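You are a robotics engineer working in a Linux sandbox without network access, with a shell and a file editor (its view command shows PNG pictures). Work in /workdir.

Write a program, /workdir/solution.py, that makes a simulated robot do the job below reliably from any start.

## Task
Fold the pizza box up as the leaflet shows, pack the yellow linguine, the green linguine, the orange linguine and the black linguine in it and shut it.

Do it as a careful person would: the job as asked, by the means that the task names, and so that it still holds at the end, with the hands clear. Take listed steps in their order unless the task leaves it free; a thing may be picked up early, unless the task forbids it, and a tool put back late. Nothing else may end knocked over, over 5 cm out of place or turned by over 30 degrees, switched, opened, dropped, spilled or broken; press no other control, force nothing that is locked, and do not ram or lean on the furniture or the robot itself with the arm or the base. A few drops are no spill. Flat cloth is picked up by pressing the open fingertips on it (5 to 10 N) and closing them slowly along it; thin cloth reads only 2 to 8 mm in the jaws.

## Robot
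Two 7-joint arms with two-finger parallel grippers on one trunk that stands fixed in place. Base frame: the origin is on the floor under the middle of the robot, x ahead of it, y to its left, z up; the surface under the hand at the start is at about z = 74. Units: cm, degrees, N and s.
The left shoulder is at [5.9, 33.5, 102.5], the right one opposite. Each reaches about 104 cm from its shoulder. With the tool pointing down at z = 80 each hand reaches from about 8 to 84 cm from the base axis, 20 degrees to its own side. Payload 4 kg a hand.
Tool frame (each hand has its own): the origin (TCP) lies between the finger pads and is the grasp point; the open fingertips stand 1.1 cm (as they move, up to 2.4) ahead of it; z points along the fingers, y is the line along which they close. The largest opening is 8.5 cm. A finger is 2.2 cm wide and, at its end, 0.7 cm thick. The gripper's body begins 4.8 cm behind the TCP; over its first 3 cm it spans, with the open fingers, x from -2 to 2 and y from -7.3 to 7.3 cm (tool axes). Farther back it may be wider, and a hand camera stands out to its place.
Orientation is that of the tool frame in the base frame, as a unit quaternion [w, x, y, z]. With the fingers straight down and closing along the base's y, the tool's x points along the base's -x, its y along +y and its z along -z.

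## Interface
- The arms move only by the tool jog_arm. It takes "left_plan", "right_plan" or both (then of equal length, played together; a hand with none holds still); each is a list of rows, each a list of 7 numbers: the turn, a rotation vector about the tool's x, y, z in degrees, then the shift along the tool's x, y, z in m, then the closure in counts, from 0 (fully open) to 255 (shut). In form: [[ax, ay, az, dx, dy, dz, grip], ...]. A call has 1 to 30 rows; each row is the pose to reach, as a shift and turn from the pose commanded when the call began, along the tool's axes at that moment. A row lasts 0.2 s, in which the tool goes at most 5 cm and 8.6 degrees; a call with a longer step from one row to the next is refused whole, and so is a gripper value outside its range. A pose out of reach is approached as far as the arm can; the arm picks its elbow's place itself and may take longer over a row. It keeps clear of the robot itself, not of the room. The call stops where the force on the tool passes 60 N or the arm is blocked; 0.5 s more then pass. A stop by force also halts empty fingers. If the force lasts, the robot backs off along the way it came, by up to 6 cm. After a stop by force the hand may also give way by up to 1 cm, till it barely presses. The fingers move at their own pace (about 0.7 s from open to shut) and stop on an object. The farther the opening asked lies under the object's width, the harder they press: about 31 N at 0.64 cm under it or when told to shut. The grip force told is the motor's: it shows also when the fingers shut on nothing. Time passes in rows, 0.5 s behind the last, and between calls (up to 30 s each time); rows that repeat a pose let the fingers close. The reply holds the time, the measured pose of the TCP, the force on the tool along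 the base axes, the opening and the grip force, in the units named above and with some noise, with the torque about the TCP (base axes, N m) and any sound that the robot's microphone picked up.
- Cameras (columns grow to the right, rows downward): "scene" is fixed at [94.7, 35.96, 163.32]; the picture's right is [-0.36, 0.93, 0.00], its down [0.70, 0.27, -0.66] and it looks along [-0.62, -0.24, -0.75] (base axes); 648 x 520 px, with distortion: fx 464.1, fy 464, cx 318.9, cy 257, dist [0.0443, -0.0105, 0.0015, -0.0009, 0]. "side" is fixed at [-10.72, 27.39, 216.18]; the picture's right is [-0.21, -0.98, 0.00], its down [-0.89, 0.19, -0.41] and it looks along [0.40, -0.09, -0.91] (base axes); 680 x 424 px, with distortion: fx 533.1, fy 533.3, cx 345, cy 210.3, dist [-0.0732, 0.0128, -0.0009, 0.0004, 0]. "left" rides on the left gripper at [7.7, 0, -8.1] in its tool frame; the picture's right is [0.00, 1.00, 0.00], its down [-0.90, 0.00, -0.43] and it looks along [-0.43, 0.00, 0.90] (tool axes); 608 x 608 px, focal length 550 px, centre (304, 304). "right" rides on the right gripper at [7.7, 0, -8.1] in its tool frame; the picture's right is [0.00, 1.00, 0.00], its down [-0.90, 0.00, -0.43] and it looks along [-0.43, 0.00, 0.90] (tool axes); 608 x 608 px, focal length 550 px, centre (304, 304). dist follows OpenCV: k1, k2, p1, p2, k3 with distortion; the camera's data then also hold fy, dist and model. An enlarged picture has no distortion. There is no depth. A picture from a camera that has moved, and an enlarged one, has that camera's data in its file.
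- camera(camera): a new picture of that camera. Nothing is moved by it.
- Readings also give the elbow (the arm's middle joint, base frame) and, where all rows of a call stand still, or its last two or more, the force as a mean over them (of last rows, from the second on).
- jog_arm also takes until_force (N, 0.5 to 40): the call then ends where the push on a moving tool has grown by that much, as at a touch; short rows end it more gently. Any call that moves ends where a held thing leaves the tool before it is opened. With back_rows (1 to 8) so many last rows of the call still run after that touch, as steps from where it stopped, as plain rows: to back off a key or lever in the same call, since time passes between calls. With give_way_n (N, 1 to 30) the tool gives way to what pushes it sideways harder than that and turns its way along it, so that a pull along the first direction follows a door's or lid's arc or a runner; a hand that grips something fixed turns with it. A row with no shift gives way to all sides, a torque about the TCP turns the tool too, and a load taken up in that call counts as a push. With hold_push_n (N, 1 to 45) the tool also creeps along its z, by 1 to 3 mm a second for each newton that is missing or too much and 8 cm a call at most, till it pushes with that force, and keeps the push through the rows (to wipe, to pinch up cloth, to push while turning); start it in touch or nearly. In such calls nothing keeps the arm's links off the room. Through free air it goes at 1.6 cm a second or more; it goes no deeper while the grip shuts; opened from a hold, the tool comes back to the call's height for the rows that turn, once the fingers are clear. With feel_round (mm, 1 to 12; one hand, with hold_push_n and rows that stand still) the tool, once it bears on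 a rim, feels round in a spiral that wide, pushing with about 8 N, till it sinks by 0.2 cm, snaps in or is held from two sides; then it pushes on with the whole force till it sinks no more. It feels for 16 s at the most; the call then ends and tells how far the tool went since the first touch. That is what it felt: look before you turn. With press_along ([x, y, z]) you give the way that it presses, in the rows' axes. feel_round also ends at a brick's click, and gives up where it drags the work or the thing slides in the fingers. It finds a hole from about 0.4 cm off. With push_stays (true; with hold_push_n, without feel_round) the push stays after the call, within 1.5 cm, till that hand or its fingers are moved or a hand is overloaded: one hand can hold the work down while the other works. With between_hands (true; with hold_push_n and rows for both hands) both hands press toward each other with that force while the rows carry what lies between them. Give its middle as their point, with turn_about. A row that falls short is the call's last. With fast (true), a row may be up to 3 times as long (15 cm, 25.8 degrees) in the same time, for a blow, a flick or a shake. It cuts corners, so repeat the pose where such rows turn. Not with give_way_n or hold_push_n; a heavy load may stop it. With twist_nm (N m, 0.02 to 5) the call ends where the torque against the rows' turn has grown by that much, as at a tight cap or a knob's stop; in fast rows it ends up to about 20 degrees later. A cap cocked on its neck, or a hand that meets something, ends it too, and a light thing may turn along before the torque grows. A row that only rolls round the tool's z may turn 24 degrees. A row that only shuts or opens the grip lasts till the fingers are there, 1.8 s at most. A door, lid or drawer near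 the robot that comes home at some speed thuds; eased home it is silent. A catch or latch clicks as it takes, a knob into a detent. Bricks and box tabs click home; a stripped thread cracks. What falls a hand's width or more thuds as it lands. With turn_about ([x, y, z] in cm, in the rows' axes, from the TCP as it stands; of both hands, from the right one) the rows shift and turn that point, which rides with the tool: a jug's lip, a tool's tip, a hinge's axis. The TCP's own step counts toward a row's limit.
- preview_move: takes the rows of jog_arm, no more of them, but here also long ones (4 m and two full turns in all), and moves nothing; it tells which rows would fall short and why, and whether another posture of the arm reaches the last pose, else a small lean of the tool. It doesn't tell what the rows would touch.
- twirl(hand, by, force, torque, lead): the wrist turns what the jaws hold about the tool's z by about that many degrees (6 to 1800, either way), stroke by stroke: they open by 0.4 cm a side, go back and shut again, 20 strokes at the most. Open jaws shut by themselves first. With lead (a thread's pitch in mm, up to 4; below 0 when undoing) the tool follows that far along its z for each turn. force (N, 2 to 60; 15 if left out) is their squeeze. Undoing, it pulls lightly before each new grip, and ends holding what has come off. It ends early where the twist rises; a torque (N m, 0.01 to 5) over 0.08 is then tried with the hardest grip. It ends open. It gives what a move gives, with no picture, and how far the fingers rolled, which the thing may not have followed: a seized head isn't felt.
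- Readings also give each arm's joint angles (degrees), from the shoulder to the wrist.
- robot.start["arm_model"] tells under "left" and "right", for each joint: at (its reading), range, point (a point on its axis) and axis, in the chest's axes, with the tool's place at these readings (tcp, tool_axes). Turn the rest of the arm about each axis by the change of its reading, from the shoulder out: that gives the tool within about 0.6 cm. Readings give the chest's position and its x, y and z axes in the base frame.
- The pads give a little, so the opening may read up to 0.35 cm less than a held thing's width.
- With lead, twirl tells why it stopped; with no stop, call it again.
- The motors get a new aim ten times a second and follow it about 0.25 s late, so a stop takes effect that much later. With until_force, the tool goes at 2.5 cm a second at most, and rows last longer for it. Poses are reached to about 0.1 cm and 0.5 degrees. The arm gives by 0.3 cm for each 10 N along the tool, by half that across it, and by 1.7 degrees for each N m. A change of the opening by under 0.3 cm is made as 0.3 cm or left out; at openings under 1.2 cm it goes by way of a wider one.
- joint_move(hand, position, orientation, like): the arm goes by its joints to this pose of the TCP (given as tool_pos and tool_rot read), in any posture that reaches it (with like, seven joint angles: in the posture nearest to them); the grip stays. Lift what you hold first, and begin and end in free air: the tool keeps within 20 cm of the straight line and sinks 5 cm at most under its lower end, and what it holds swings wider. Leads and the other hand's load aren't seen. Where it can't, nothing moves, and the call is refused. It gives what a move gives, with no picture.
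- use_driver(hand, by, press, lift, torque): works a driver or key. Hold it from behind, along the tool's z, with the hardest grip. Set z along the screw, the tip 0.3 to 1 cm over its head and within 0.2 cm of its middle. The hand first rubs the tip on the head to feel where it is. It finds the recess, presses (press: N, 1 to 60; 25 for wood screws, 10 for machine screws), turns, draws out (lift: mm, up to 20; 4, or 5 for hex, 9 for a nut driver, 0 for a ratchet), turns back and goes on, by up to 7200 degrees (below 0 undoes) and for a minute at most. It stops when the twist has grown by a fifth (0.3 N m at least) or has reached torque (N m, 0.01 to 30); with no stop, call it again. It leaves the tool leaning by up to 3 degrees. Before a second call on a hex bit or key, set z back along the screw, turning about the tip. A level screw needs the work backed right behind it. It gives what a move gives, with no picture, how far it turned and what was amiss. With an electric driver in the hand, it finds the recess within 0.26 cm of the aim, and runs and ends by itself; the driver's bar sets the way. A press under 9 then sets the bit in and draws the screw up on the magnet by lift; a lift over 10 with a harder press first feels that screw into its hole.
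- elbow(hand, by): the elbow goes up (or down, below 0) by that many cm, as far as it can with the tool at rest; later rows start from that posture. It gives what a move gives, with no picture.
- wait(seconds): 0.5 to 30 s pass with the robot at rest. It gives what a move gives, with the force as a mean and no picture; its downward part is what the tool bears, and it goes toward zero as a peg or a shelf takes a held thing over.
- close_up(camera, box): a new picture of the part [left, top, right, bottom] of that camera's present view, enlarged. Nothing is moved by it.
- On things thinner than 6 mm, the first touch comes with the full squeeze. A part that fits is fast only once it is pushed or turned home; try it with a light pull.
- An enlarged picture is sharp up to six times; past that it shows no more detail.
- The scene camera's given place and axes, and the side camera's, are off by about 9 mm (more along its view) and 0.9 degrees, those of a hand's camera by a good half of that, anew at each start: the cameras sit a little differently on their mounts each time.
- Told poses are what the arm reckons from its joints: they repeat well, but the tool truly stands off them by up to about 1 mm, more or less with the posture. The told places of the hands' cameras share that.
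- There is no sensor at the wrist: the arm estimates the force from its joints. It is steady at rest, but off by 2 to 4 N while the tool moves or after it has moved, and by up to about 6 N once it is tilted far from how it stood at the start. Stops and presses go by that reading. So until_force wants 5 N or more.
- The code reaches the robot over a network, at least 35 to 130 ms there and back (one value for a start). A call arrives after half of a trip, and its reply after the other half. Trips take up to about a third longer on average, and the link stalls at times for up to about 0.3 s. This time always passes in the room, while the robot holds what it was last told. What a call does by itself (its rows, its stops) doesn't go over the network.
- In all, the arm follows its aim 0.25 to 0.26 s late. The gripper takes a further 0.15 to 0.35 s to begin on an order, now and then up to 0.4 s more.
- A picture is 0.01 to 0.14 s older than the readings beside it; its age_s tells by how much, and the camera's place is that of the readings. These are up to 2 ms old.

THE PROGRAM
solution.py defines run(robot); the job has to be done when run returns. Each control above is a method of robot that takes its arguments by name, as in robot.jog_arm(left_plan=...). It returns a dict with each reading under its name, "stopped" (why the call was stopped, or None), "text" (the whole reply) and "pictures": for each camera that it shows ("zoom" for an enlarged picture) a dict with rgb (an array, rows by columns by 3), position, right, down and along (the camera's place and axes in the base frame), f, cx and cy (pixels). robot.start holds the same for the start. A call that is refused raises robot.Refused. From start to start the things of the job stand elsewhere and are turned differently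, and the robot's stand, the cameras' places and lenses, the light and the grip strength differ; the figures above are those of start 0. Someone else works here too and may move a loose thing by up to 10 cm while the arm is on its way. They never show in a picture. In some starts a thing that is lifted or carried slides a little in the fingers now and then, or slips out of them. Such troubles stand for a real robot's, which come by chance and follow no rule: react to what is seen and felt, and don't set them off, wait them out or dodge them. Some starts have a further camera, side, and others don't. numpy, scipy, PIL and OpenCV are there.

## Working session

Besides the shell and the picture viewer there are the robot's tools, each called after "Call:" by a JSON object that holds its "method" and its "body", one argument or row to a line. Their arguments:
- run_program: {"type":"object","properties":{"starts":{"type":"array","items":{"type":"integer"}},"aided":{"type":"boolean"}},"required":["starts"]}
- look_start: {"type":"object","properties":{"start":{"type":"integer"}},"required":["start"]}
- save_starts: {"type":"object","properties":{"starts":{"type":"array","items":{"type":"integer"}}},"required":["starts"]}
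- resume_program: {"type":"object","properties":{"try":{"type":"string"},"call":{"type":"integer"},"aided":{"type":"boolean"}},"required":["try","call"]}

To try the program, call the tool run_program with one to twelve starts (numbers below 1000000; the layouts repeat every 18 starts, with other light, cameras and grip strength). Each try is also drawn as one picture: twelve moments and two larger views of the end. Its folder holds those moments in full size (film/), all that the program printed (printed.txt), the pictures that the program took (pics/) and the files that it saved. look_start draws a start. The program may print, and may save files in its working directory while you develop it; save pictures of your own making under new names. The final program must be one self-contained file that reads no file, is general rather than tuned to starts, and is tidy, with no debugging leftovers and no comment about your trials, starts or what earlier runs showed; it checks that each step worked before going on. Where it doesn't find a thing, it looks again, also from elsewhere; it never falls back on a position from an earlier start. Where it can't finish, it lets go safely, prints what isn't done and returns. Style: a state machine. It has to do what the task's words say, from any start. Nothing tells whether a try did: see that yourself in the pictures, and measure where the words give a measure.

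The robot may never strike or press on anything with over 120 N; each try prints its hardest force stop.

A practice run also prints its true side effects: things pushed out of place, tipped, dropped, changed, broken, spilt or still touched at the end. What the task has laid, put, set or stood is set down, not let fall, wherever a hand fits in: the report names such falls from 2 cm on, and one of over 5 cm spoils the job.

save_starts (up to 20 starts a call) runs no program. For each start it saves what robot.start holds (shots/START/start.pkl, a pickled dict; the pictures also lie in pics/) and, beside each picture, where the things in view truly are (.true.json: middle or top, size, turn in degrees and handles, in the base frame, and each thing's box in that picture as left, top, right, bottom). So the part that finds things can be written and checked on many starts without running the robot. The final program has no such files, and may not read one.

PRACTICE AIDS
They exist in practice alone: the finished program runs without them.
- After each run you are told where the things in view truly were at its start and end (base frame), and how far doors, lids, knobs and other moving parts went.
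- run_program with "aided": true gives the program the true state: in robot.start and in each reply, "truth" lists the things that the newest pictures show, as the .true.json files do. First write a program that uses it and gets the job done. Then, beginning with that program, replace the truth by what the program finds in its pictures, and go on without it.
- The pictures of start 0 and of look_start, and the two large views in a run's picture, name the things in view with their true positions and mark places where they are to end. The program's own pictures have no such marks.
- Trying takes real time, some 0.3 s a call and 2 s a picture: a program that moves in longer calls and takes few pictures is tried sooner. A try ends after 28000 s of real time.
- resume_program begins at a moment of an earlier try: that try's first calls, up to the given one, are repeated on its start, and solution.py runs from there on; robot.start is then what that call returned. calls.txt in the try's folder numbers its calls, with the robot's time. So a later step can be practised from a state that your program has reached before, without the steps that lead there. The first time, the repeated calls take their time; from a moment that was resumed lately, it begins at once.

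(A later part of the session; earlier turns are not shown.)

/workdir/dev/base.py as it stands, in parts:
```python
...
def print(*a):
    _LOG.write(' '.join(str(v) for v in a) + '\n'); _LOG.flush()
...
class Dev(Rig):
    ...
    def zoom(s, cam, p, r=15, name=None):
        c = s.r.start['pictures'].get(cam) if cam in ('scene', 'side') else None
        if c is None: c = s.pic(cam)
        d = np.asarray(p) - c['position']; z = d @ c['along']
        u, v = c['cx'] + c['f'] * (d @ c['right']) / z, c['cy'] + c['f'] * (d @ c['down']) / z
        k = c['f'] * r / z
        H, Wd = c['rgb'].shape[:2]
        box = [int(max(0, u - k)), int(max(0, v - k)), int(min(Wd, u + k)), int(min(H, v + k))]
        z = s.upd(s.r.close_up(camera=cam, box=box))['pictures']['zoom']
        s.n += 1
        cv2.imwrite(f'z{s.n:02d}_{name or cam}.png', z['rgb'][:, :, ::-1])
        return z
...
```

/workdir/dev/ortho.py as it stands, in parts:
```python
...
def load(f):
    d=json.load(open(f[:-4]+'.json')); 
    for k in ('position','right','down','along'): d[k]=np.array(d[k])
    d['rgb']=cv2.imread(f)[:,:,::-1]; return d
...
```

View /workdir/m.jpg

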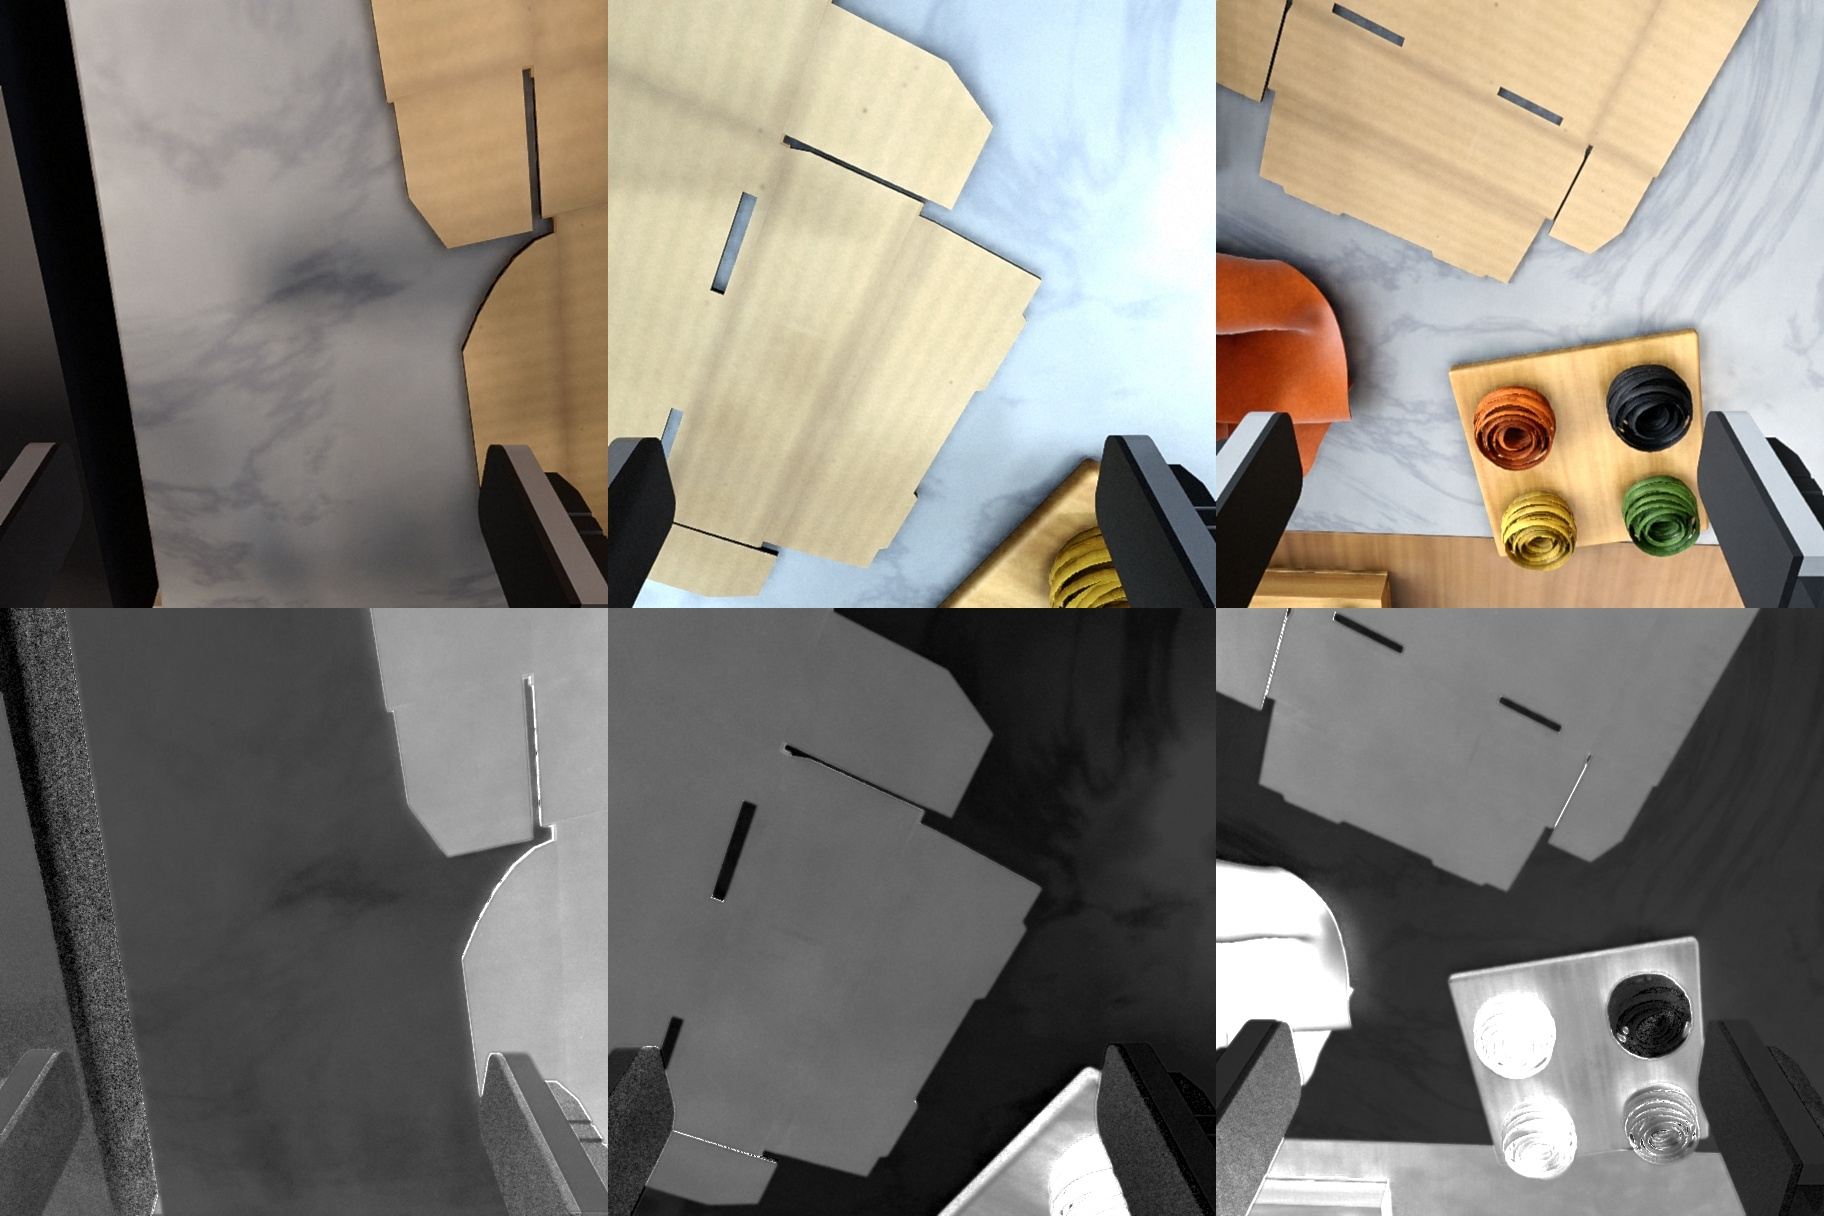

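```bash
mkdir -p /workdir/src; cd /workdir; cat > src/10_geom.py <<'EOF'
"""Fold a pizza box from its flat blank, pack four nests of linguine in it and shut it.

Lengths are in cm and angles in degrees. The box frame has its origin on the table under the middle of the
box's floor, y toward the front wall and z up; "near" is its -x side and "far" its +x side.
"""
import cv2
import numpy as np
from scipy import ndimage
from scipy.spatial.transform import Rotation

X, Y, Z = np.eye(3)
HANDS = ('left', 'right')


def vec(*values):
    return np.array(values, float)


def heading(az):
    return vec(np.cos(np.radians(az)), np.sin(np.radians(az)), 0)


def azimuth(v):
    return float(np.degrees(np.arctan2(v[1], v[0])))


def wrap(angle):
    return (angle + 180) % 360 - 180


def turn(rotvec):
    """The matrix of a rotation vector given in degrees."""
    return cv2.Rodrigues(np.radians(np.asarray(rotvec, float)))[0]


def rotvec(matrix):
    return np.degrees(Rotation.from_matrix(matrix).as_rotvec())


def unit(v):
    return v / np.maximum(np.linalg.norm(v, axis=-1, keepdims=True), 1e-9)
EOF
cat > src/20_blank.py <<'EOF'


# ---------------------------------------------------------------------------------------------- the blank

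CARD = 0.3


class Panel:
    """A panel of the flat blank: it hangs on its parent by a crease through `crease`, and reaches out along `out`."""

    def __init__(self, parent, crease, out, outline):
        self.parent = parent
        self.crease = vec(*crease, CARD / 2)
        self.out = vec(*out, 0)
        self.axis = np.cross(self.out, Z)
        self.outline = np.array(outline, float)

    def mirrored(self, parent):
        return Panel(parent, self.crease[:2] * (-1, 1), self.out[:2] * (-1, 1), self.outline[::-1] * (-1, 1))


def symmetric(half):
    return half + [(-x, y) for x, y in half[::-1]]


def make_panels():
    side = Panel('floor', (8.15, 0), (1, 0), [(8.15, -8.3), (12.4, -8.3), (12.4, 8.35), (8.15, 8.35)])
    front_ear = Panel('far side', (0, 8.35), (0, 1), [(8.4, 8.35), (12.2, 8.35), (12.2, 12.2), (11.0, 13.85), (8.4, 13.85)])
    back_ear = Panel('far side', (0, -8.3), (0, -1), [(8.4, -13.3), (11.0, -13.3), (12.2, -11.7), (12.2, -8.3), (8.4, -8.3)])
    wing = Panel('lid', (7.7, 0), (1, 0), [(7.7, -29.0), (11.1, -27.0), (11.1, -17.5), (10.2, -15.5), (9.0, -14.1), (7.7, -13.4)])
    return {
        'floor': Panel(None, (0, 0), (0, 1), symmetric([(8.15, -8.6), (8.15, 8.65)])),
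        'far side': side,
        'near side': side.mirrored('floor'),
        'far front ear': front_ear,
        'near front ear': front_ear.mirrored('near side'),
        'far back ear': back_ear,
        'near back ear': back_ear.mirrored('near side'),
        'front wall': Panel('floor', (0, 8.65), (0, 1), symmetric([(8.3, 8.65), (8.3, 13.0)])),
        'wall top': Panel('front wall', (0, 13.0), (0, 1), symmetric([(7.9, 13.0), (7.9, 13.7)])),
        'inner wall': Panel('wall top', (0, 13.7), (0, 1),
                            symmetric([(7.9, 13.7), (7.9, 17.7), (6.1, 17.7), (6.0, 18.0), (2.8, 18.0), (2.7, 17.7)])),
        'back wall': Panel('floor', (0, -8.6), (0, -1), symmetric([(8.1, -12.9), (8.1, -8.6)])),
        'lid': Panel('back wall', (0, -12.9), (0, -1), symmetric([(7.7, -29.2), (7.7, -12.9)])),
        'far wing': wing,
        'near wing': wing.mirrored('lid'),
        'flap': Panel('lid', (0, -29.2), (0, -1), symmetric([(6.0, -32.6), (7.1, -29.2)])),
    }


PANELS = make_panels()
NAMES = list(PANELS)
GRID, GRID_CORNER = 20, vec(-14, -35)


def make_labels():
    """A map of the flat blank that holds each panel's number, and -1 beside the blank."""
    labels = np.full((55 * GRID, 28 * GRID), -1, np.int32)
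    for k, panel in enumerate(PANELS.values()):
        cv2.fillPoly(labels, [np.round(((panel.outline - GRID_CORNER) * GRID - 0.5) * 16).astype(np.int32)], k, shift=4)
    return labels


LABELS = make_labels()


def label_at(points):
    cell = np.clip(((points[..., :2] - GRID_CORNER) * GRID), 0, (LABELS.shape[1] - 1, LABELS.shape[0] - 1)).astype(int)
    return LABELS[cell[..., 1], cell[..., 0]]


def make_rim(spacing=0.4):
    """Points along the cut edges: the panel's number, the place and the direction that leads off the panel."""
    owner, place, outward = [], [], []
    for k, panel in enumerate(PANELS.values()):
        for a, b in zip(panel.outline, np.roll(panel.outline, -1, axis=0)):
            length = np.linalg.norm(b - a)
            along = (b - a) / length
            off = vec(along[1], -along[0])
            count = int(length / spacing)
            for s in (np.arange(count) - (count - 1) / 2) * spacing + length / 2:
                if label_at(a + along * s + off * 0.08) < 0:
                    owner.append(k)
                    place.append([*(a + along * s), CARD / 2])
                    outward.append([*off, 0])
    return np.array(owner), np.array(place), np.array(outward)


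RIM_OWNER, RIM_PLACE, RIM_OUT = make_rim()


class Box:
    """Where the box stands (x, y, yaw, on a table at height z) and how far each panel is folded."""

    def __init__(self, x, y, yaw, z, folds=None):
        self.x, self.y, self.yaw, self.z = float(x), float(y), float(yaw), float(z)
        self.folds = dict.fromkeys(NAMES, 0.0) if folds is None else dict(folds)
        self.origin = vec(x, y, z)
        self.axes = turn(Z * yaw)

    def shifted(self, dx=0.0, dy=0.0, dyaw=0.0):
        return Box(self.x + dx, self.y + dy, self.yaw + dyaw, self.z, self.folds)

    def folded(self, folds):
        return Box(self.x, self.y, self.yaw, self.z, {**self.folds, **folds})

    def world(self, point):
        return self.origin + np.asarray(point, float) @ self.axes.T

    def local(self, point):
        return (np.asarray(point, float) - self.origin) @ self.axes

    def gap(self, other):
        """How far the ends of the blank lie from those of the other."""
        ends = [(0, 15, 0), (0, -30, 0)]
        return float(np.linalg.norm((self.world(ends) - other.world(ends))[:, :2], axis=1).max())

    def frames(self):
        """For each panel, the rotation and the shift that take it from the flat blank to the room."""
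        frames = {}
        for name, panel in PANELS.items():
            R, t = frames.get(panel.parent, (self.axes, self.origin))
            fold = turn(panel.axis * self.folds[name])
            frames[name] = R @ fold, t + R @ (panel.crease - fold @ panel.crease)
        return np.array([R for R, _ in frames.values()]), np.array([t for _, t in frames.values()])
EOF
cat > dev/t_outline.py <<'EOF'
import pickle, sys
exec(open('src/10_geom.py').read()); exec(open('src/20_blank.py').read()); exec(open('src/30_vision.py').read())
EOF
```

```text
(no output)
```

```bash
cd /workdir; cat > src/30_vision.py <<'EOF'


# ---------------------------------------------------------------------------------------------- seeing the box

class View:
    """A picture with its camera. `mount` corrects the told camera: a shift and a turn along its own axes."""

    def __init__(self, picture, camera, mount):
        self.camera = camera
        self.rgb = np.asarray(picture['rgb'], np.float32)
        red, green, blue = np.moveaxis(self.rgb + 6, 2, 0)
        self.tint = np.log(red / blue)
        self.light = np.log((red + green + blue) / 3)
        self.told = np.asarray(picture['position'], float), np.column_stack([picture[k] for k in ('right', 'down', 'along')])
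        self.f = picture['f']
        self.centre = vec(picture['cx'], picture['cy']) - 0.5
        self.set_mount(mount)

    def set_mount(self, mount):
        position, axes = self.told
        self.position, self.axes = position + axes @ mount[:3], axes @ turn(mount[3:])

    def project(self, points):
        seen = (points - self.position) @ self.axes
        return self.centre + self.f * seen[..., :2] / np.maximum(seen[..., 2:], 1e-3)

    def rays(self, pixels):
        flat = (pixels - self.centre) / self.f
        return np.concatenate([flat, np.ones_like(flat[..., :1])], axis=-1) @ self.axes.T

    def at_height(self, pixels, z):
        rays = self.rays(pixels)
        return self.position + rays * ((z - self.position[2]) / np.minimum(rays[..., 2:], -1e-3))

    def shows(self, pixels, margin=0):
        return ((pixels >= margin) & (pixels <= vec(*self.tint.shape[::-1]) - 1 - margin)).all(axis=-1)

    @staticmethod
    def sample(image, pixels):
        return cv2.remap(image, pixels.astype(np.float32), None, cv2.INTER_LINEAR, borderMode=cv2.BORDER_REPLICATE)


def first_hit(frames, origin, rays):
    """For each ray, the multiple of it at which it first meets card."""
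    R, t = frames
    start = np.einsum('kji,kj->ki', R, origin - t)
    way = np.einsum('kji,nj->kni', R, rays)
    reach = (CARD / 2 - start[:, None, 2]) / np.where(np.abs(way[..., 2]) < 1e-6, 1e-6, way[..., 2])
    met = label_at(start[:, None] + way * reach[..., None]) == np.arange(len(R))[:, None]
    return np.where(met & (reach > 0), reach, np.inf).min(axis=0)


class Rim:
    """The points of the box's cut edges that a view can show, each on the face that is turned to the camera."""

    def __init__(self, box, view, only=None):
        frames = R, t = box.frames()
        pick = np.arange(len(RIM_OWNER)) if only is None else np.flatnonzero(np.isin(RIM_OWNER, [NAMES.index(n) for n in only]))
        owner = RIM_OWNER[pick]
        middle = np.einsum('nij,nj->ni', R[owner], RIM_PLACE[pick]) + t[owner]
        outward = np.einsum('nij,nj->ni', R[owner], RIM_OUT[pick])
        facing = (unit(view.position - middle) * R[owner, :, 2]).sum(axis=1)
        lift = np.sign(facing)[:, None] * CARD / 2
        point = middle + lift * R[owner, :, 2]
        pixel = view.project(point)
        along = unit(view.project(point + 0.05 * np.cross(R[owner, :, 2], outward)) - pixel)
        normal = along[:, ::-1] * (1, -1)
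        normal *= np.sign(((view.project(point + 0.05 * outward) - pixel) * normal).sum(axis=1))[:, None]
        cut = np.maximum(((view.project(2 * middle - point) - pixel) * normal).sum(axis=1), 0)
        clear = first_hit(frames, view.position, middle - 0.05 * outward - view.position) > 0.985
        beyond = [np.isinf(first_hit(frames, view.position, view.rays(pixel + normal * (cut[:, None] + d)))) for d in (3, 7)]
        keep = clear & (np.abs(facing) > 0.12) & view.shows(pixel, 10)
        self.owner, self.local = owner[keep], (RIM_PLACE[pick] + lift * Z)[keep]
        self.pixel, self.normal, self.cut = pixel[keep], normal[keep], cut[keep]
        self.skyline = (beyond[0] & beyond[1])[keep]
        self.view = view

    def measure(self, window):
        """How far along its normal the picture shows each point's edge, in pixels; NaN where it shows none."""
        if not len(self.owner):
            return np.zeros(0)
        steps = np.arange(-window - 6, window + 20)
        line = self.pixel[:, None] + self.normal[:, None] * steps[:, None]
        across = self.normal[:, None, ::-1] * (1, -1)
        tint, light = (np.mean([self.view.sample(image, line + across * d) for d in (-2, -1, 0, 1, 2)], axis=0)
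                       for image in (self.view.tint, self.view.light))
        rows = np.arange(len(line))[:, None]
        at = np.arange(5, 2 * window + 8)[None]
        far = at + np.minimum(np.round(self.cut).astype(int), 11)[:, None] + 3
        drop = (tint[rows, at - 3] + tint[rows, at - 4] - tint[rows, far] - tint[rows, far + 2]) / 2
        dark = light[rows, at - 3] - light[rows, far + 2]
        plain = np.abs(light[rows, at - 2] - light[rows, at - 5]) < 0.25
        d_light, d_tint = (v[rows, at - 1] - v[rows, at + 1] for v in (light, tint))
        strength = np.hypot(np.where(self.cut[:, None] > 1.5, np.maximum(d_light, 0), d_light), 1.5 * np.maximum(d_tint, 0))
        peak = np.zeros_like(strength, bool)
        peak[:, 1:-1] = (strength[:, 1:-1] >= strength[:, :-2]) & (strength[:, 1:-1] > strength[:, 2:])
        good = peak & plain & (strength > 0.12) & (drop > 0.18) & (drop < 0.9) & (dark < 1.2) & self.skyline[:, None]
        best = np.clip(np.argmax(strength * good, axis=1), 1, strength.shape[1] - 2)[:, None]
        before, here, after = (strength[rows, best + d] for d in (-1, 0, 1))
        offset = best - window - 1 + 0.5 * (before - after) / np.minimum(before - 2 * here + after, -1e-6)
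        return np.where(good.any(axis=1), offset[:, 0], np.nan)


def fit_box(box, views, free=None, mounts=None, windows=(12, 6, 3, 3)):
    """Fit the box's outline to the views.

    `free` gives the folds that are fitted too, each with its expected spread; `mounts` (camera: correction) are
    improved in place. Returns the box and, for each panel, how many rim points should show and how many do.
    """
    free, cameras = free or {}, list(mounts or ())
    start = np.concatenate([[box.x, box.y, box.yaw], [box.folds[name] for name in free], *[mounts[c] for c in cameras]])
    spread = np.concatenate([[3, 3, 10], list(free.values()), [0.5] * 6 * len(cameras)])
    expected = np.where(np.arange(len(start)) < 3 + len(free), start, 0)

    def unpack(state):
        for k, camera in enumerate(cameras):
            mounts[camera] = state[3 + len(free) + 6 * k:][:6]
        for view in views:
            if view.camera in cameras:
                view.set_mount(mounts[view.camera])
        return Box(*state[:3], box.z, {**box.folds, **dict(zip(free, state[3:]))})

    def misses(state, rims, offsets):
        R, t = unpack(state).frames()
        return np.concatenate([
            ((rim.view.project(np.einsum('nij,nj->ni', R[rim.owner], rim.local) + t[rim.owner]) - rim.pixel) * rim.normal).sum(axis=1)
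            - offset for rim, offset in zip(rims, offsets)])

    state = start.copy()
    for window in windows:
        rims = [Rim(unpack(state), view) for view in views]
        offsets = [rim.measure(window) for rim in rims]
        miss = misses(state, rims, offsets)
        found = np.isfinite(miss)
        slope = np.column_stack([(misses(state + d, rims, offsets) - miss)[found] / 0.01 for d in np.eye(len(state)) * 0.01])
        step = np.zeros(len(state))
        for scale in np.geomspace(window, max(window / 5, 0.7), 6):
            weight = 1 / (1 + ((miss[found] + slope @ step) / scale) ** 2) ** 2
            step = -np.linalg.solve(slope.T @ (slope * weight[:, None]) + np.diag(4 / spread ** 2),
                                    slope.T @ (miss[found] * weight) + 4 * (state - expected) / spread ** 2)
        state = state + step
    close = np.abs(np.nan_to_num(misses(state, rims, offsets), nan=99)) < 1.8
    owner, skyline = (np.concatenate([getattr(rim, key) for rim in rims]) for key in ('owner', 'skyline'))
    return unpack(state), {name: (int((skyline & (owner == k)).sum()), int((close & (owner == k)).sum())) for k, name in enumerate(NAMES)}
EOF
cat > dev/lib.py <<'EOF'
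import pickle, sys, glob, time
for f in sorted(glob.glob('/workdir/src/[1-3]*.py')): exec(open(f).read())
def draw(view, box, window=4, scale=1):
    im = cv2.resize(view.rgb.astype(np.uint8)[:, :, ::-1], None, fx=scale, fy=scale, interpolation=cv2.INTER_CUBIC).copy()
    rim = Rim(box, view); off = rim.measure(window)
    for p, n, o, s in zip(rim.pixel, rim.normal, off, rim.skyline):
        col = (255, 0, 255) if not s else (0, 0, 255) if not np.isfinite(o) else (0, 255, 0) if abs(o) < 1.8 else (0, 255, 255)
        cv2.circle(im, tuple(np.round(((p + 0.5) * scale - 0.5) * 16).astype(int)), 20, col, -1, cv2.LINE_AA, 4)
    return im
def tile(ims, cols, w=None, name='/workdir/m.jpg'):
    if w: ims = [cv2.resize(i, (w, int(i.shape[0] * w / i.shape[1])), interpolation=cv2.INTER_AREA) for i in ims]
    ims = ims + [ims[0] * 0] * (-len(ims) % cols)
    cv2.imwrite(name, np.vstack([np.hstack(ims[i:i + cols]) for i in range(0, len(ims), cols)]))
EOF
cat > dev/t_cal.py <<'EOF'
exec(open('dev/lib.py').read())
acc = 0; wsum = 0; S = 40
gx, gy = np.meshgrid(np.arange(-14, 14, 1 / S), np.arange(-34, 20, 1 / S))
for s in range(18, 27):
    d = pickle.load(open(f'runs/043_start{s}/views.pkl', 'rb'))
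    mounts = {h: np.zeros(6) for h in HANDS}
    views = [View(p, p['hand'], mounts[p['hand']]) for p in d['pics']]
    b0 = Box(d['c'][0], d['c'][1], d['psi'], 74)
    t = time.time()
    b, sup = fit_box(b0, views, mounts=mounts, windows=(24, 16, 10, 6, 3, 3))
    res = np.concatenate([Rim(b, v).measure(3) for v in views])
    print(s, np.round([b.x - b0.x, b.y - b0.y, b.yaw - b0.yaw], 2), np.sum(list(sup.values()), 0), 'mad %.2f mean %.2f' % (np.nanmedian(np.abs(res)), np.nanmedian(res)), np.round(mounts['left'], 2), np.round(mounts['right'], 2), '%.1fs' % (time.time() - t))
    for v in views:
        px = v.project(b.world(np.stack([gx, gy, gx * 0 + 0.3], -1)))
        w = v.shows(px, 3) * (px[..., 1] < 400) / (v.position[2] - 74) ** 3
        im = v.sample(v.rgb, px); ref = (label_at(np.stack([gx, gy], -1)) >= 0) & (w > 0)
        if ref.sum() < 1000: continue
        im = im / np.median(im[ref], 0) * (200, 160, 110)
        acc = acc + im * w[..., None]; wsum = wsum + w
im = np.clip(acc / np.maximum(wsum, 1e-12)[..., None], 0, 255).astype(np.uint8)
np.save('dev/flat.npy', im)
EOF
python3 dev/t_cal.py
```

```text
18 [-0.09 -0.01  0.28] [1957 1593] mad 0.29 mean 0.05 [-0.53  0.01  0.03  0.1   0.36 -0.55] [ 0.46 -0.58  0.44  0.77  0.16 -0.44] 0.5s
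19 [-0.04 -0.05  0.14] [2091 1616] mad 0.61 mean 0.12 [ 0.12 -0.73  0.13 -0.61 -0.6  -0.24] [-0.28 -0.29 -0.94  0.36  0.33  0.33] 0.5s
20 [ 0.01  0.06 -0.42] [1954 1311] mad 0.45 mean 0.09 [ 0.15 -0.87 -0.13 -0.61 -0.06  0.47] [-0.25 -0.48  0.17  0.35  0.45  1.19] 0.5s
21 [-0.11 -0.04  0.09] [1946 1495] mad 0.32 mean 0.08 [ 0.53 -0.79 -0.55  0.4  -0.09 -0.25] [-0.79  0.48  1.04  0.41 -0.    0.14] 0.5s
22 [ 0.03 -0.03  0.09] [1793 1350] mad 0.44 mean 0.12 [ 0.63  0.05  0.93  0.29  0.11 -0.53] [-0.54  0.24 -0.75  0.01 -0.35  0.33] 0.5s
23 [ 0.    0.02 -0.01] [1839 1472] mad 0.36 mean 0.08 [ 0.39 -0.18  0.16 -0.19  0.31 -0.09] [ 0.14 -0.17  0.75 -0.59  0.21  0.03] 0.5s
24 [-0.06 -0.08 -0.41] [2093 1787] mad 0.36 mean 0.12 [-0.24  0.74  0.26  0.29  0.22  0.27] [-0.19  0.05  0.16  0.11 -0.34  0.36] 0.5s
25 [ 0.05  0.01 -0.19] [1923 1634] mad 0.39 mean 0.13 [-0.06  0.13 -0.5  -0.   -0.34  0.14] [ 0.14 -0.05  1.28 -0.22 -0.31  0.17] 0.5s
26 [ 0.04  0.08 -0.08] [2030 1496] mad 0.38 mean 0.14 [ 0.52 -0.38  0.94 -0.04  0.13  0.35] [-0.15 -0.71  0.91 -0.36  0.69  0.05] 0.5s
```

```bash
cd /workdir; cat > dev/t_flat.py <<'EOF'
exec(open('dev/lib.py').read())
im = np.load('dev/flat.npy')[:, :, ::-1].copy(); S = 40
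im = im[:, 14 * S - 0:]; K = 1.5
im = cv2.resize(im, None, fx=K, fy=K, interpolation=cv2.INTER_CUBIC)
P = lambda p: tuple(np.round(((np.array([p[0], p[1] + 34]) * S + 0.5) * K - 0.5) * 16).astype(int))
for x in range(0, 14):
    for y in range(-34, 20):
        cv2.circle(im, P((x, y)), 24, (255, 0, 0), -1, cv2.LINE_AA, 4)
for p in RIM_PLACE:
    if p[0] > 0: cv2.circle(im, P(p), 24, (0, 0, 255), -1, cv2.LINE_AA, 4)
parts = []
for y0, y1 in ((-34, -24), (-19, -7), (6, 19)):
    c = im[int((y0 + 34) * S * K):int((y0 + 13 + 34) * S * K), int(2 * S * K):int(13 * S * K)].copy()
    for y in range(y0 + 1, y0 + 13): cv2.putText(c, str(y), (2, int((y - y0) * S * K) + 4), 0, .45, (0, 0, 0))
    for x in range(3, 13): cv2.putText(c, str(x), (int((x - 2) * S * K) - 5, 14), 0, .45, (0, 0, 0))
    parts.append(c)
tile(parts, 3)
EOF
python3 dev/t_flat.py
```

```text
(no output)
```

View /workdir/m.jpg

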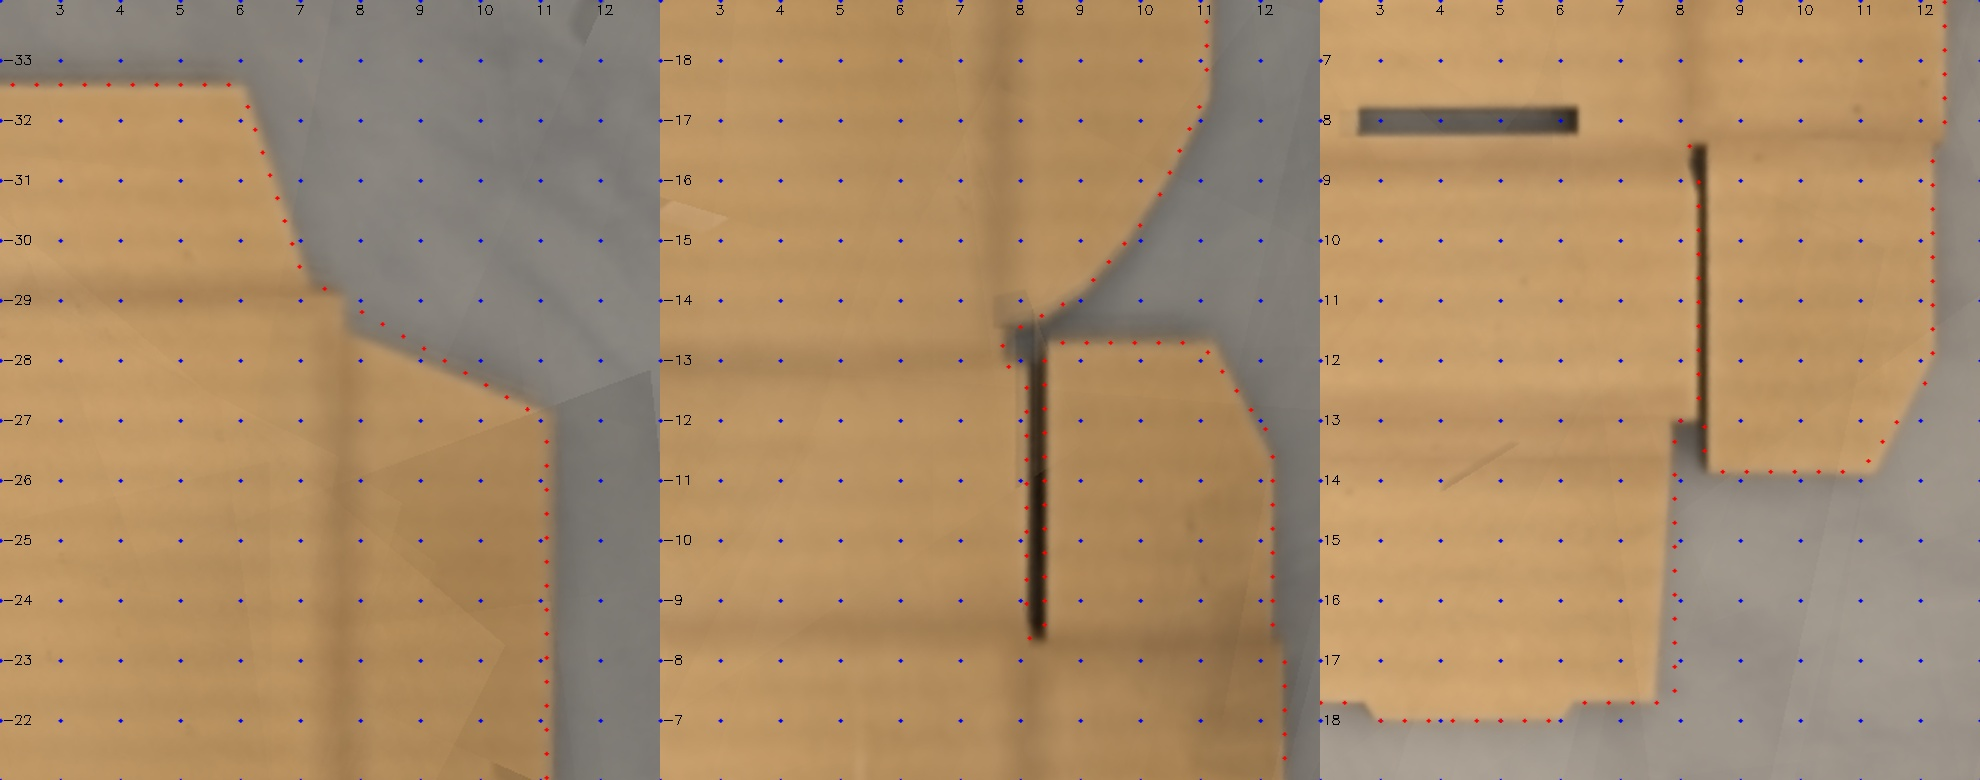

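```bash
cd /workdir; python3 - <<'EOF'
s=open('src/20_blank.py').read()
s=s.replace("[(8.4, 8.35), (12.2, 8.35), (12.2, 12.2), (11.0, 13.85), (8.4, 13.85)]","[(8.42, 8.35), (12.2, 8.35), (12.2, 11.95), (11.25, 13.87), (8.42, 13.87)]")
s=s.replace("[(8.4, -13.3), (11.0, -13.3), (12.2, -11.7), (12.2, -8.3), (8.4, -8.3)]","[(8.42, -13.32), (11.25, -13.32), (12.2, -11.4), (12.2, -8.3), (8.42, -8.3)]")
s=s.replace("[(7.7, -29.0), (11.1, -27.0), (11.1, -17.5), (10.2, -15.5), (9.0, -14.1), (7.7, -13.4)]","[(7.7, -28.45), (11.2, -27.15), (11.2, -17.4), (10.55, -16.05), (9.85, -15.0), (9.0, -14.1), (8.2, -13.6), (7.7, -13.55)]")
s=s.replace("[(7.9, 13.0), (7.9, 13.7)]","[(7.85, 13.0), (7.85, 13.7)]")
s=s.replace("[(7.9, 13.7), (7.9, 17.7), (6.1, 17.7), (6.0, 18.0), (2.8, 18.0), (2.7, 17.7)]","[(7.85, 13.7), (7.58, 17.7), (6.25, 17.7), (6.05, 18.0), (2.9, 18.0), (2.7, 17.7)]")
s=s.replace("[(8.1, -12.9), (8.1, -8.6)]","[(8.15, -12.92), (8.15, -8.6)]").replace("(0, -12.9), (0, -1), symmetric([(7.7, -29.2), (7.7, -12.9)])","(0, -12.92), (0, -1), symmetric([(7.7, -29.15), (7.7, -12.92)])")
s=s.replace("(0, -29.2), (0, -1), symmetric([(6.0, -32.6), (7.1, -29.2)])","(0, -29.15), (0, -1), symmetric([(6.1, -32.6), (7.2, -29.15)])")
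open('src/20_blank.py','w').write(s)
EOF
cat > dev/t_cal2.py <<'EOF'
exec(open('dev/lib.py').read())
from collections import defaultdict
E = defaultdict(list)
for s in range(18, 27):
    d = pickle.load(open(f'runs/043_start{s}/views.pkl', 'rb'))
    mounts = {h: np.zeros(6) for h in HANDS}
    views = [View(p, p['hand'], mounts[p['hand']]) for p in d['pics']]
    b0 = Box(d['c'][0], d['c'][1], d['psi'], 74)
    b, sup = fit_box(b0, views, mounts=mounts, windows=(24, 16, 10, 6, 3, 3))
    m2 = {h: np.zeros(6) for h in HANDS}
    v2 = [View(p, p['hand'], m2[p['hand']]) for p in d['pics'] if p['tag'] == 'cal']
    b2, _ = fit_box(b0, v2, mounts=m2, windows=(24, 16, 10, 6, 3, 3))
    per = []
    for v in views:
        bb, su = fit_box(b, [v]); q = b.local(bb.world((0, -8, 0))) - (0, -8, 0)
        per.append(np.hypot(*q[:2]))
        r = Rim(bb, v); o = r.measure(3)
        for k, l, x in zip(r.owner, r.local, o):
            if np.isfinite(x):
                i = np.argmin(np.linalg.norm(RIM_PLACE[:, :2] - l[:2], axis=1)); n = RIM_OUT[i]
                E[(NAMES[k].replace('far ', '').replace('near ', ''), round(abs(n[0]), 2), round(n[1], 2))].append(x * np.linalg.norm(bb.world(l) - v.position) / 550)
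    print(s, np.round([b.x - b0.x, b.y - b0.y, b.yaw - b0.yaw], 2), np.round([b2.x - b.x, b2.y - b.y, b2.yaw - b.yaw], 2), np.sum(list(sup.values()), 0), np.round(per, 2))
for k, v in sorted(E.items()): print(k, len(v), '%.3f +- %.3f' % (np.median(v), np.std(v)))
EOF
python3 dev/t_cal2.py
```

```text
18 [-0.06  0.01  0.46] [-0.02 -0.12  0.05] [1981 1751] [0.06 0.04 0.03 0.05 0.02 0.17 0.28 0.01 0.03 0.   0.01 0.02]
19 [-0.01 -0.1   0.1 ] [-0.05  0.12  0.32] [2109 1749] [0.12 0.17 0.02 0.2  0.09 0.04 0.12 0.02 0.11 0.1  0.09 0.26]
20 [ 0.02  0.02 -0.29] [-0.03  0.03 -0.19] [1966 1384] [0.07 0.05 0.38 0.09 0.07 0.11 0.14 0.12 0.02 0.04 0.04 0.05]
21 [-0.14 -0.09  0.27] [0.01 0.05 0.1 ] [1969 1629] [0.02 0.06 0.04 0.06 0.02 0.17 0.03 0.01 0.   0.03 0.02 0.32]
22 [ 0.04 -0.04  0.15] [-0.01 -0.01  0.05] [1801 1545] [0.05 0.08 0.08 0.1  0.02 0.06 0.04 0.03 0.07 0.   0.07 0.02]
23 [0.03 0.03 0.06] [0.   0.01 0.03] [1864 1715] [0.13 0.07 0.02 0.04 0.04 0.06 0.08 0.03 0.03 0.06 0.08 0.05]
24 [-0.04 -0.07 -0.22] [ 0.01 -0.   -0.04] [2111 1944] [0.06 0.06 0.04 0.1  0.06 0.02 0.03 0.05 0.01 0.   0.01 0.05]
25 [ 0.06  0.01 -0.12] [-0.   -0.   -0.01] [1940 1823] [0.04 0.06 0.07 0.13 0.01 0.   0.02 0.05 0.03 0.01 0.01 0.04]
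26 [0.06 0.1  0.04] [ 0.11 -0.3  -0.42] [2052 1722] [0.1  0.05 0.02 0.04 0.05 0.4  0.46 0.08 0.03 0.02 0.02 0.01]
('back ear', np.float64(0.0), np.float64(-1.0)) 621 -0.001 +- 0.051
('back ear', np.float64(0.9), np.float64(-0.44)) 488 -0.017 +- 0.031
('back ear', np.float64(1.0), np.float64(-0.0)) 763 0.018 +- 0.040
('back wall', np.float64(0.0), np.float64(-1.0)) 23 0.069 +- 0.050
('back wall', np.float64(1.0), np.float64(-0.0)) 15 0.001 +- 0.037
('flap', np.float64(0.0), np.float64(-1.0)) 1012 0.007 +- 0.019
('flap', np.float64(0.95), np.float64(-0.3)) 626 -0.004 +- 0.036
('front ear', np.float64(0.0), np.float64(1.0)) 700 0.014 +- 0.033
('front ear', np.float64(0.9), np.float64(0.44)) 494 -0.013 +- 0.032
('front ear', np.float64(1.0), np.float64(-0.0)) 864 0.015 +- 0.039
('front wall', np.float64(0.0), np.float64(1.0)) 97 0.039 +- 0.033
('inner wall', np.float64(0.0), np.float64(1.0)) 1728 -0.003 +- 0.018
('inner wall', np.float64(1.0), np.float64(0.07)) 1027 -0.002 +- 0.031
('lid', np.float64(0.0), np.float64(-1.0)) 74 0.047 +- 0.038
('lid', np.float64(1.0), np.float64(-0.0)) 166 0.082 +- 0.059
('side', np.float64(1.0), np.float64(-0.0)) 4021 0.009 +- 0.031
('wall top', np.float64(1.0), np.float64(-0.0)) 40 0.006 +- 0.019
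('wing', np.float64(0.1), np.float64(1.0)) 61 0.002 +- 0.041
('wing', np.float64(0.35), np.float64(-0.94)) 671 0.011 +- 0.029
('wing', np.float64(0.53), np.float64(0.85)) 121 0.034 +- 0.040
('wing', np.float64(0.73), np.float64(0.69)) 288 0.029 +- 0.047
('wing', np.float64(0.83), np.float64(0.55)) 267 -0.003 +- 0.037
('wing', np.float64(0.9), np.float64(0.43)) 263 -0.004 +- 0.036
('wing', np.float64(1.0), np.float64(-0.0)) 1856 -0.014 +- 0.033
```

```bash
cd /workdir; cat > dev/t_cal3.py <<'EOF'
exec(open('dev/lib.py').read())
ims=[]
for s in (26,20):
    d = pickle.load(open(f'runs/043_start{s}/views.pkl', 'rb'))
    mounts = {h: np.zeros(6) for h in HANDS}
    views = [View(p, p['hand'], mounts[p['hand']]) for p in d['pics']]
    b0 = Box(d['c'][0], d['c'][1], d['psi'], 74)
    b, sup = fit_box(b0, views, mounts=mounts, windows=(24, 16, 10, 6, 3, 3))
    print([p['age_s'] for p in d['pics']])
    for v in views[4:8]: ims.append(draw(v,b,8))
tile(ims,4,480)
EOF
python3 dev/t_cal3.py; grep -v truth runs/043_start26/log.txt | cut -c1-250;  grep -v truth runs/043_start20/log.txt | cut -c1-250
```

```text
[0.029, 0.019, 0.016, 0.019, 0.037, 0.048, 0.015, 0.016, 0.027, 0.048, 0.039, 0.027]
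[0.129, 0.134, 0.127, 0.131, 0.129, 0.108, 0.119, 0.131, 0.125, 0.124, 0.102, 0.118]
```

View /workdir/m.jpg

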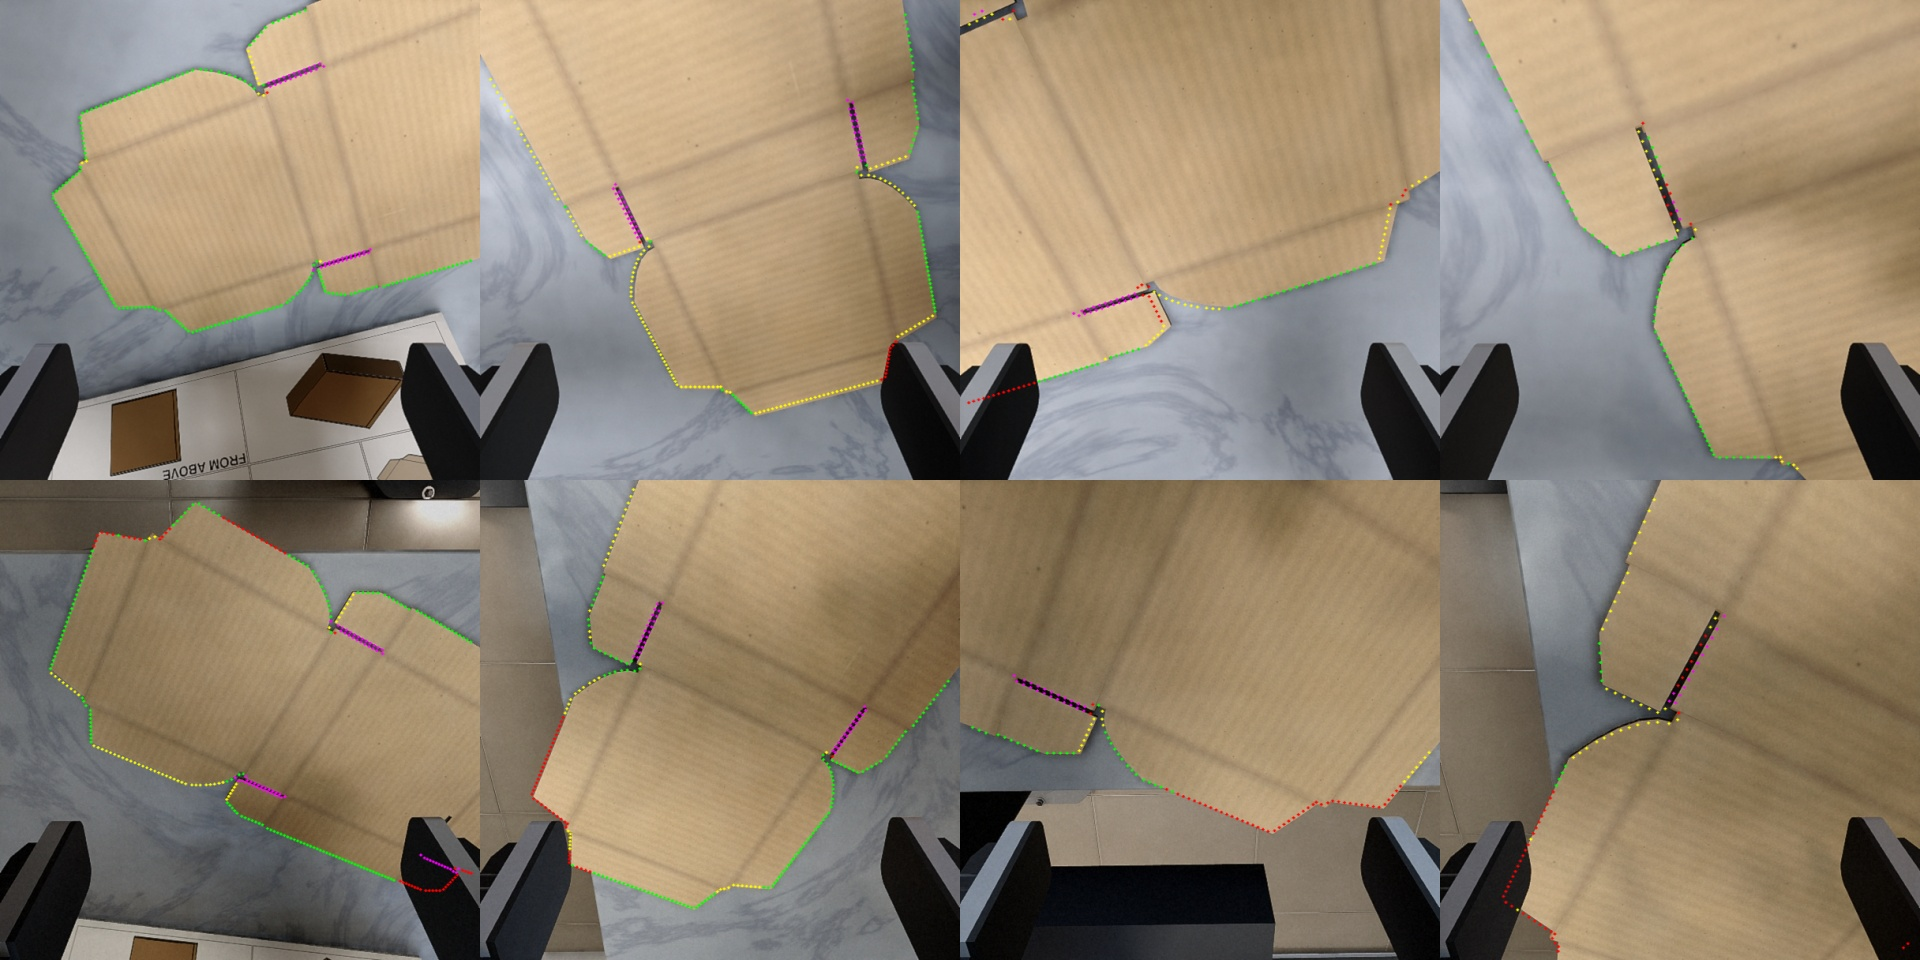

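```bash
cd /workdir; sed -i 's/windows=(24, 16, 10, 6, 3, 3)/windows=(48, 40, 30, 20, 12, 8, 5, 3, 3)/g' dev/t_cal2.py; python3 dev/t_cal2.py | head -9
```

```text
18 [-0.05  0.01  0.48] [-0.02 -0.12  0.01] [1981 1746] [0.05 0.04 0.03 0.06 0.01 0.17 0.29 0.02 0.03 0.   0.01 0.02]
19 [-0.01 -0.1   0.11] [-0.05  0.12  0.31] [2109 1738] [0.11 0.13 0.02 0.18 0.09 0.04 0.12 0.02 0.11 0.1  0.09 0.26]
20 [ 0.02  0.02 -0.29] [-0.03  0.04 -0.19] [1966 1381] [0.07 0.06 0.38 0.09 0.07 0.11 0.13 0.13 0.02 0.04 0.04 0.05]
21 [-0.14 -0.09  0.27] [0.   0.05 0.1 ] [1969 1630] [0.02 0.06 0.04 0.06 0.02 0.17 0.03 0.01 0.   0.03 0.02 0.32]
22 [ 0.04 -0.04  0.15] [-0.01 -0.01  0.05] [1801 1547] [0.05 0.08 0.08 0.1  0.02 0.06 0.04 0.03 0.07 0.   0.07 0.02]
23 [0.03 0.03 0.06] [0.   0.01 0.03] [1864 1715] [0.13 0.07 0.02 0.04 0.04 0.06 0.08 0.03 0.03 0.06 0.08 0.05]
24 [-0.04 -0.07 -0.21] [ 0.01 -0.   -0.04] [2111 1944] [0.06 0.06 0.04 0.1  0.06 0.02 0.03 0.05 0.01 0.   0.01 0.05]
25 [ 0.06  0.01 -0.12] [-0.   -0.   -0.01] [1940 1823] [0.04 0.06 0.07 0.13 0.01 0.   0.02 0.05 0.03 0.01 0.01 0.04]
26 [0.06 0.1  0.04] [ 0.11 -0.3  -0.42] [2052 1719] [0.1  0.05 0.02 0.04 0.05 0.4  0.46 0.08 0.03 0.02 0.02 0.01]
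```

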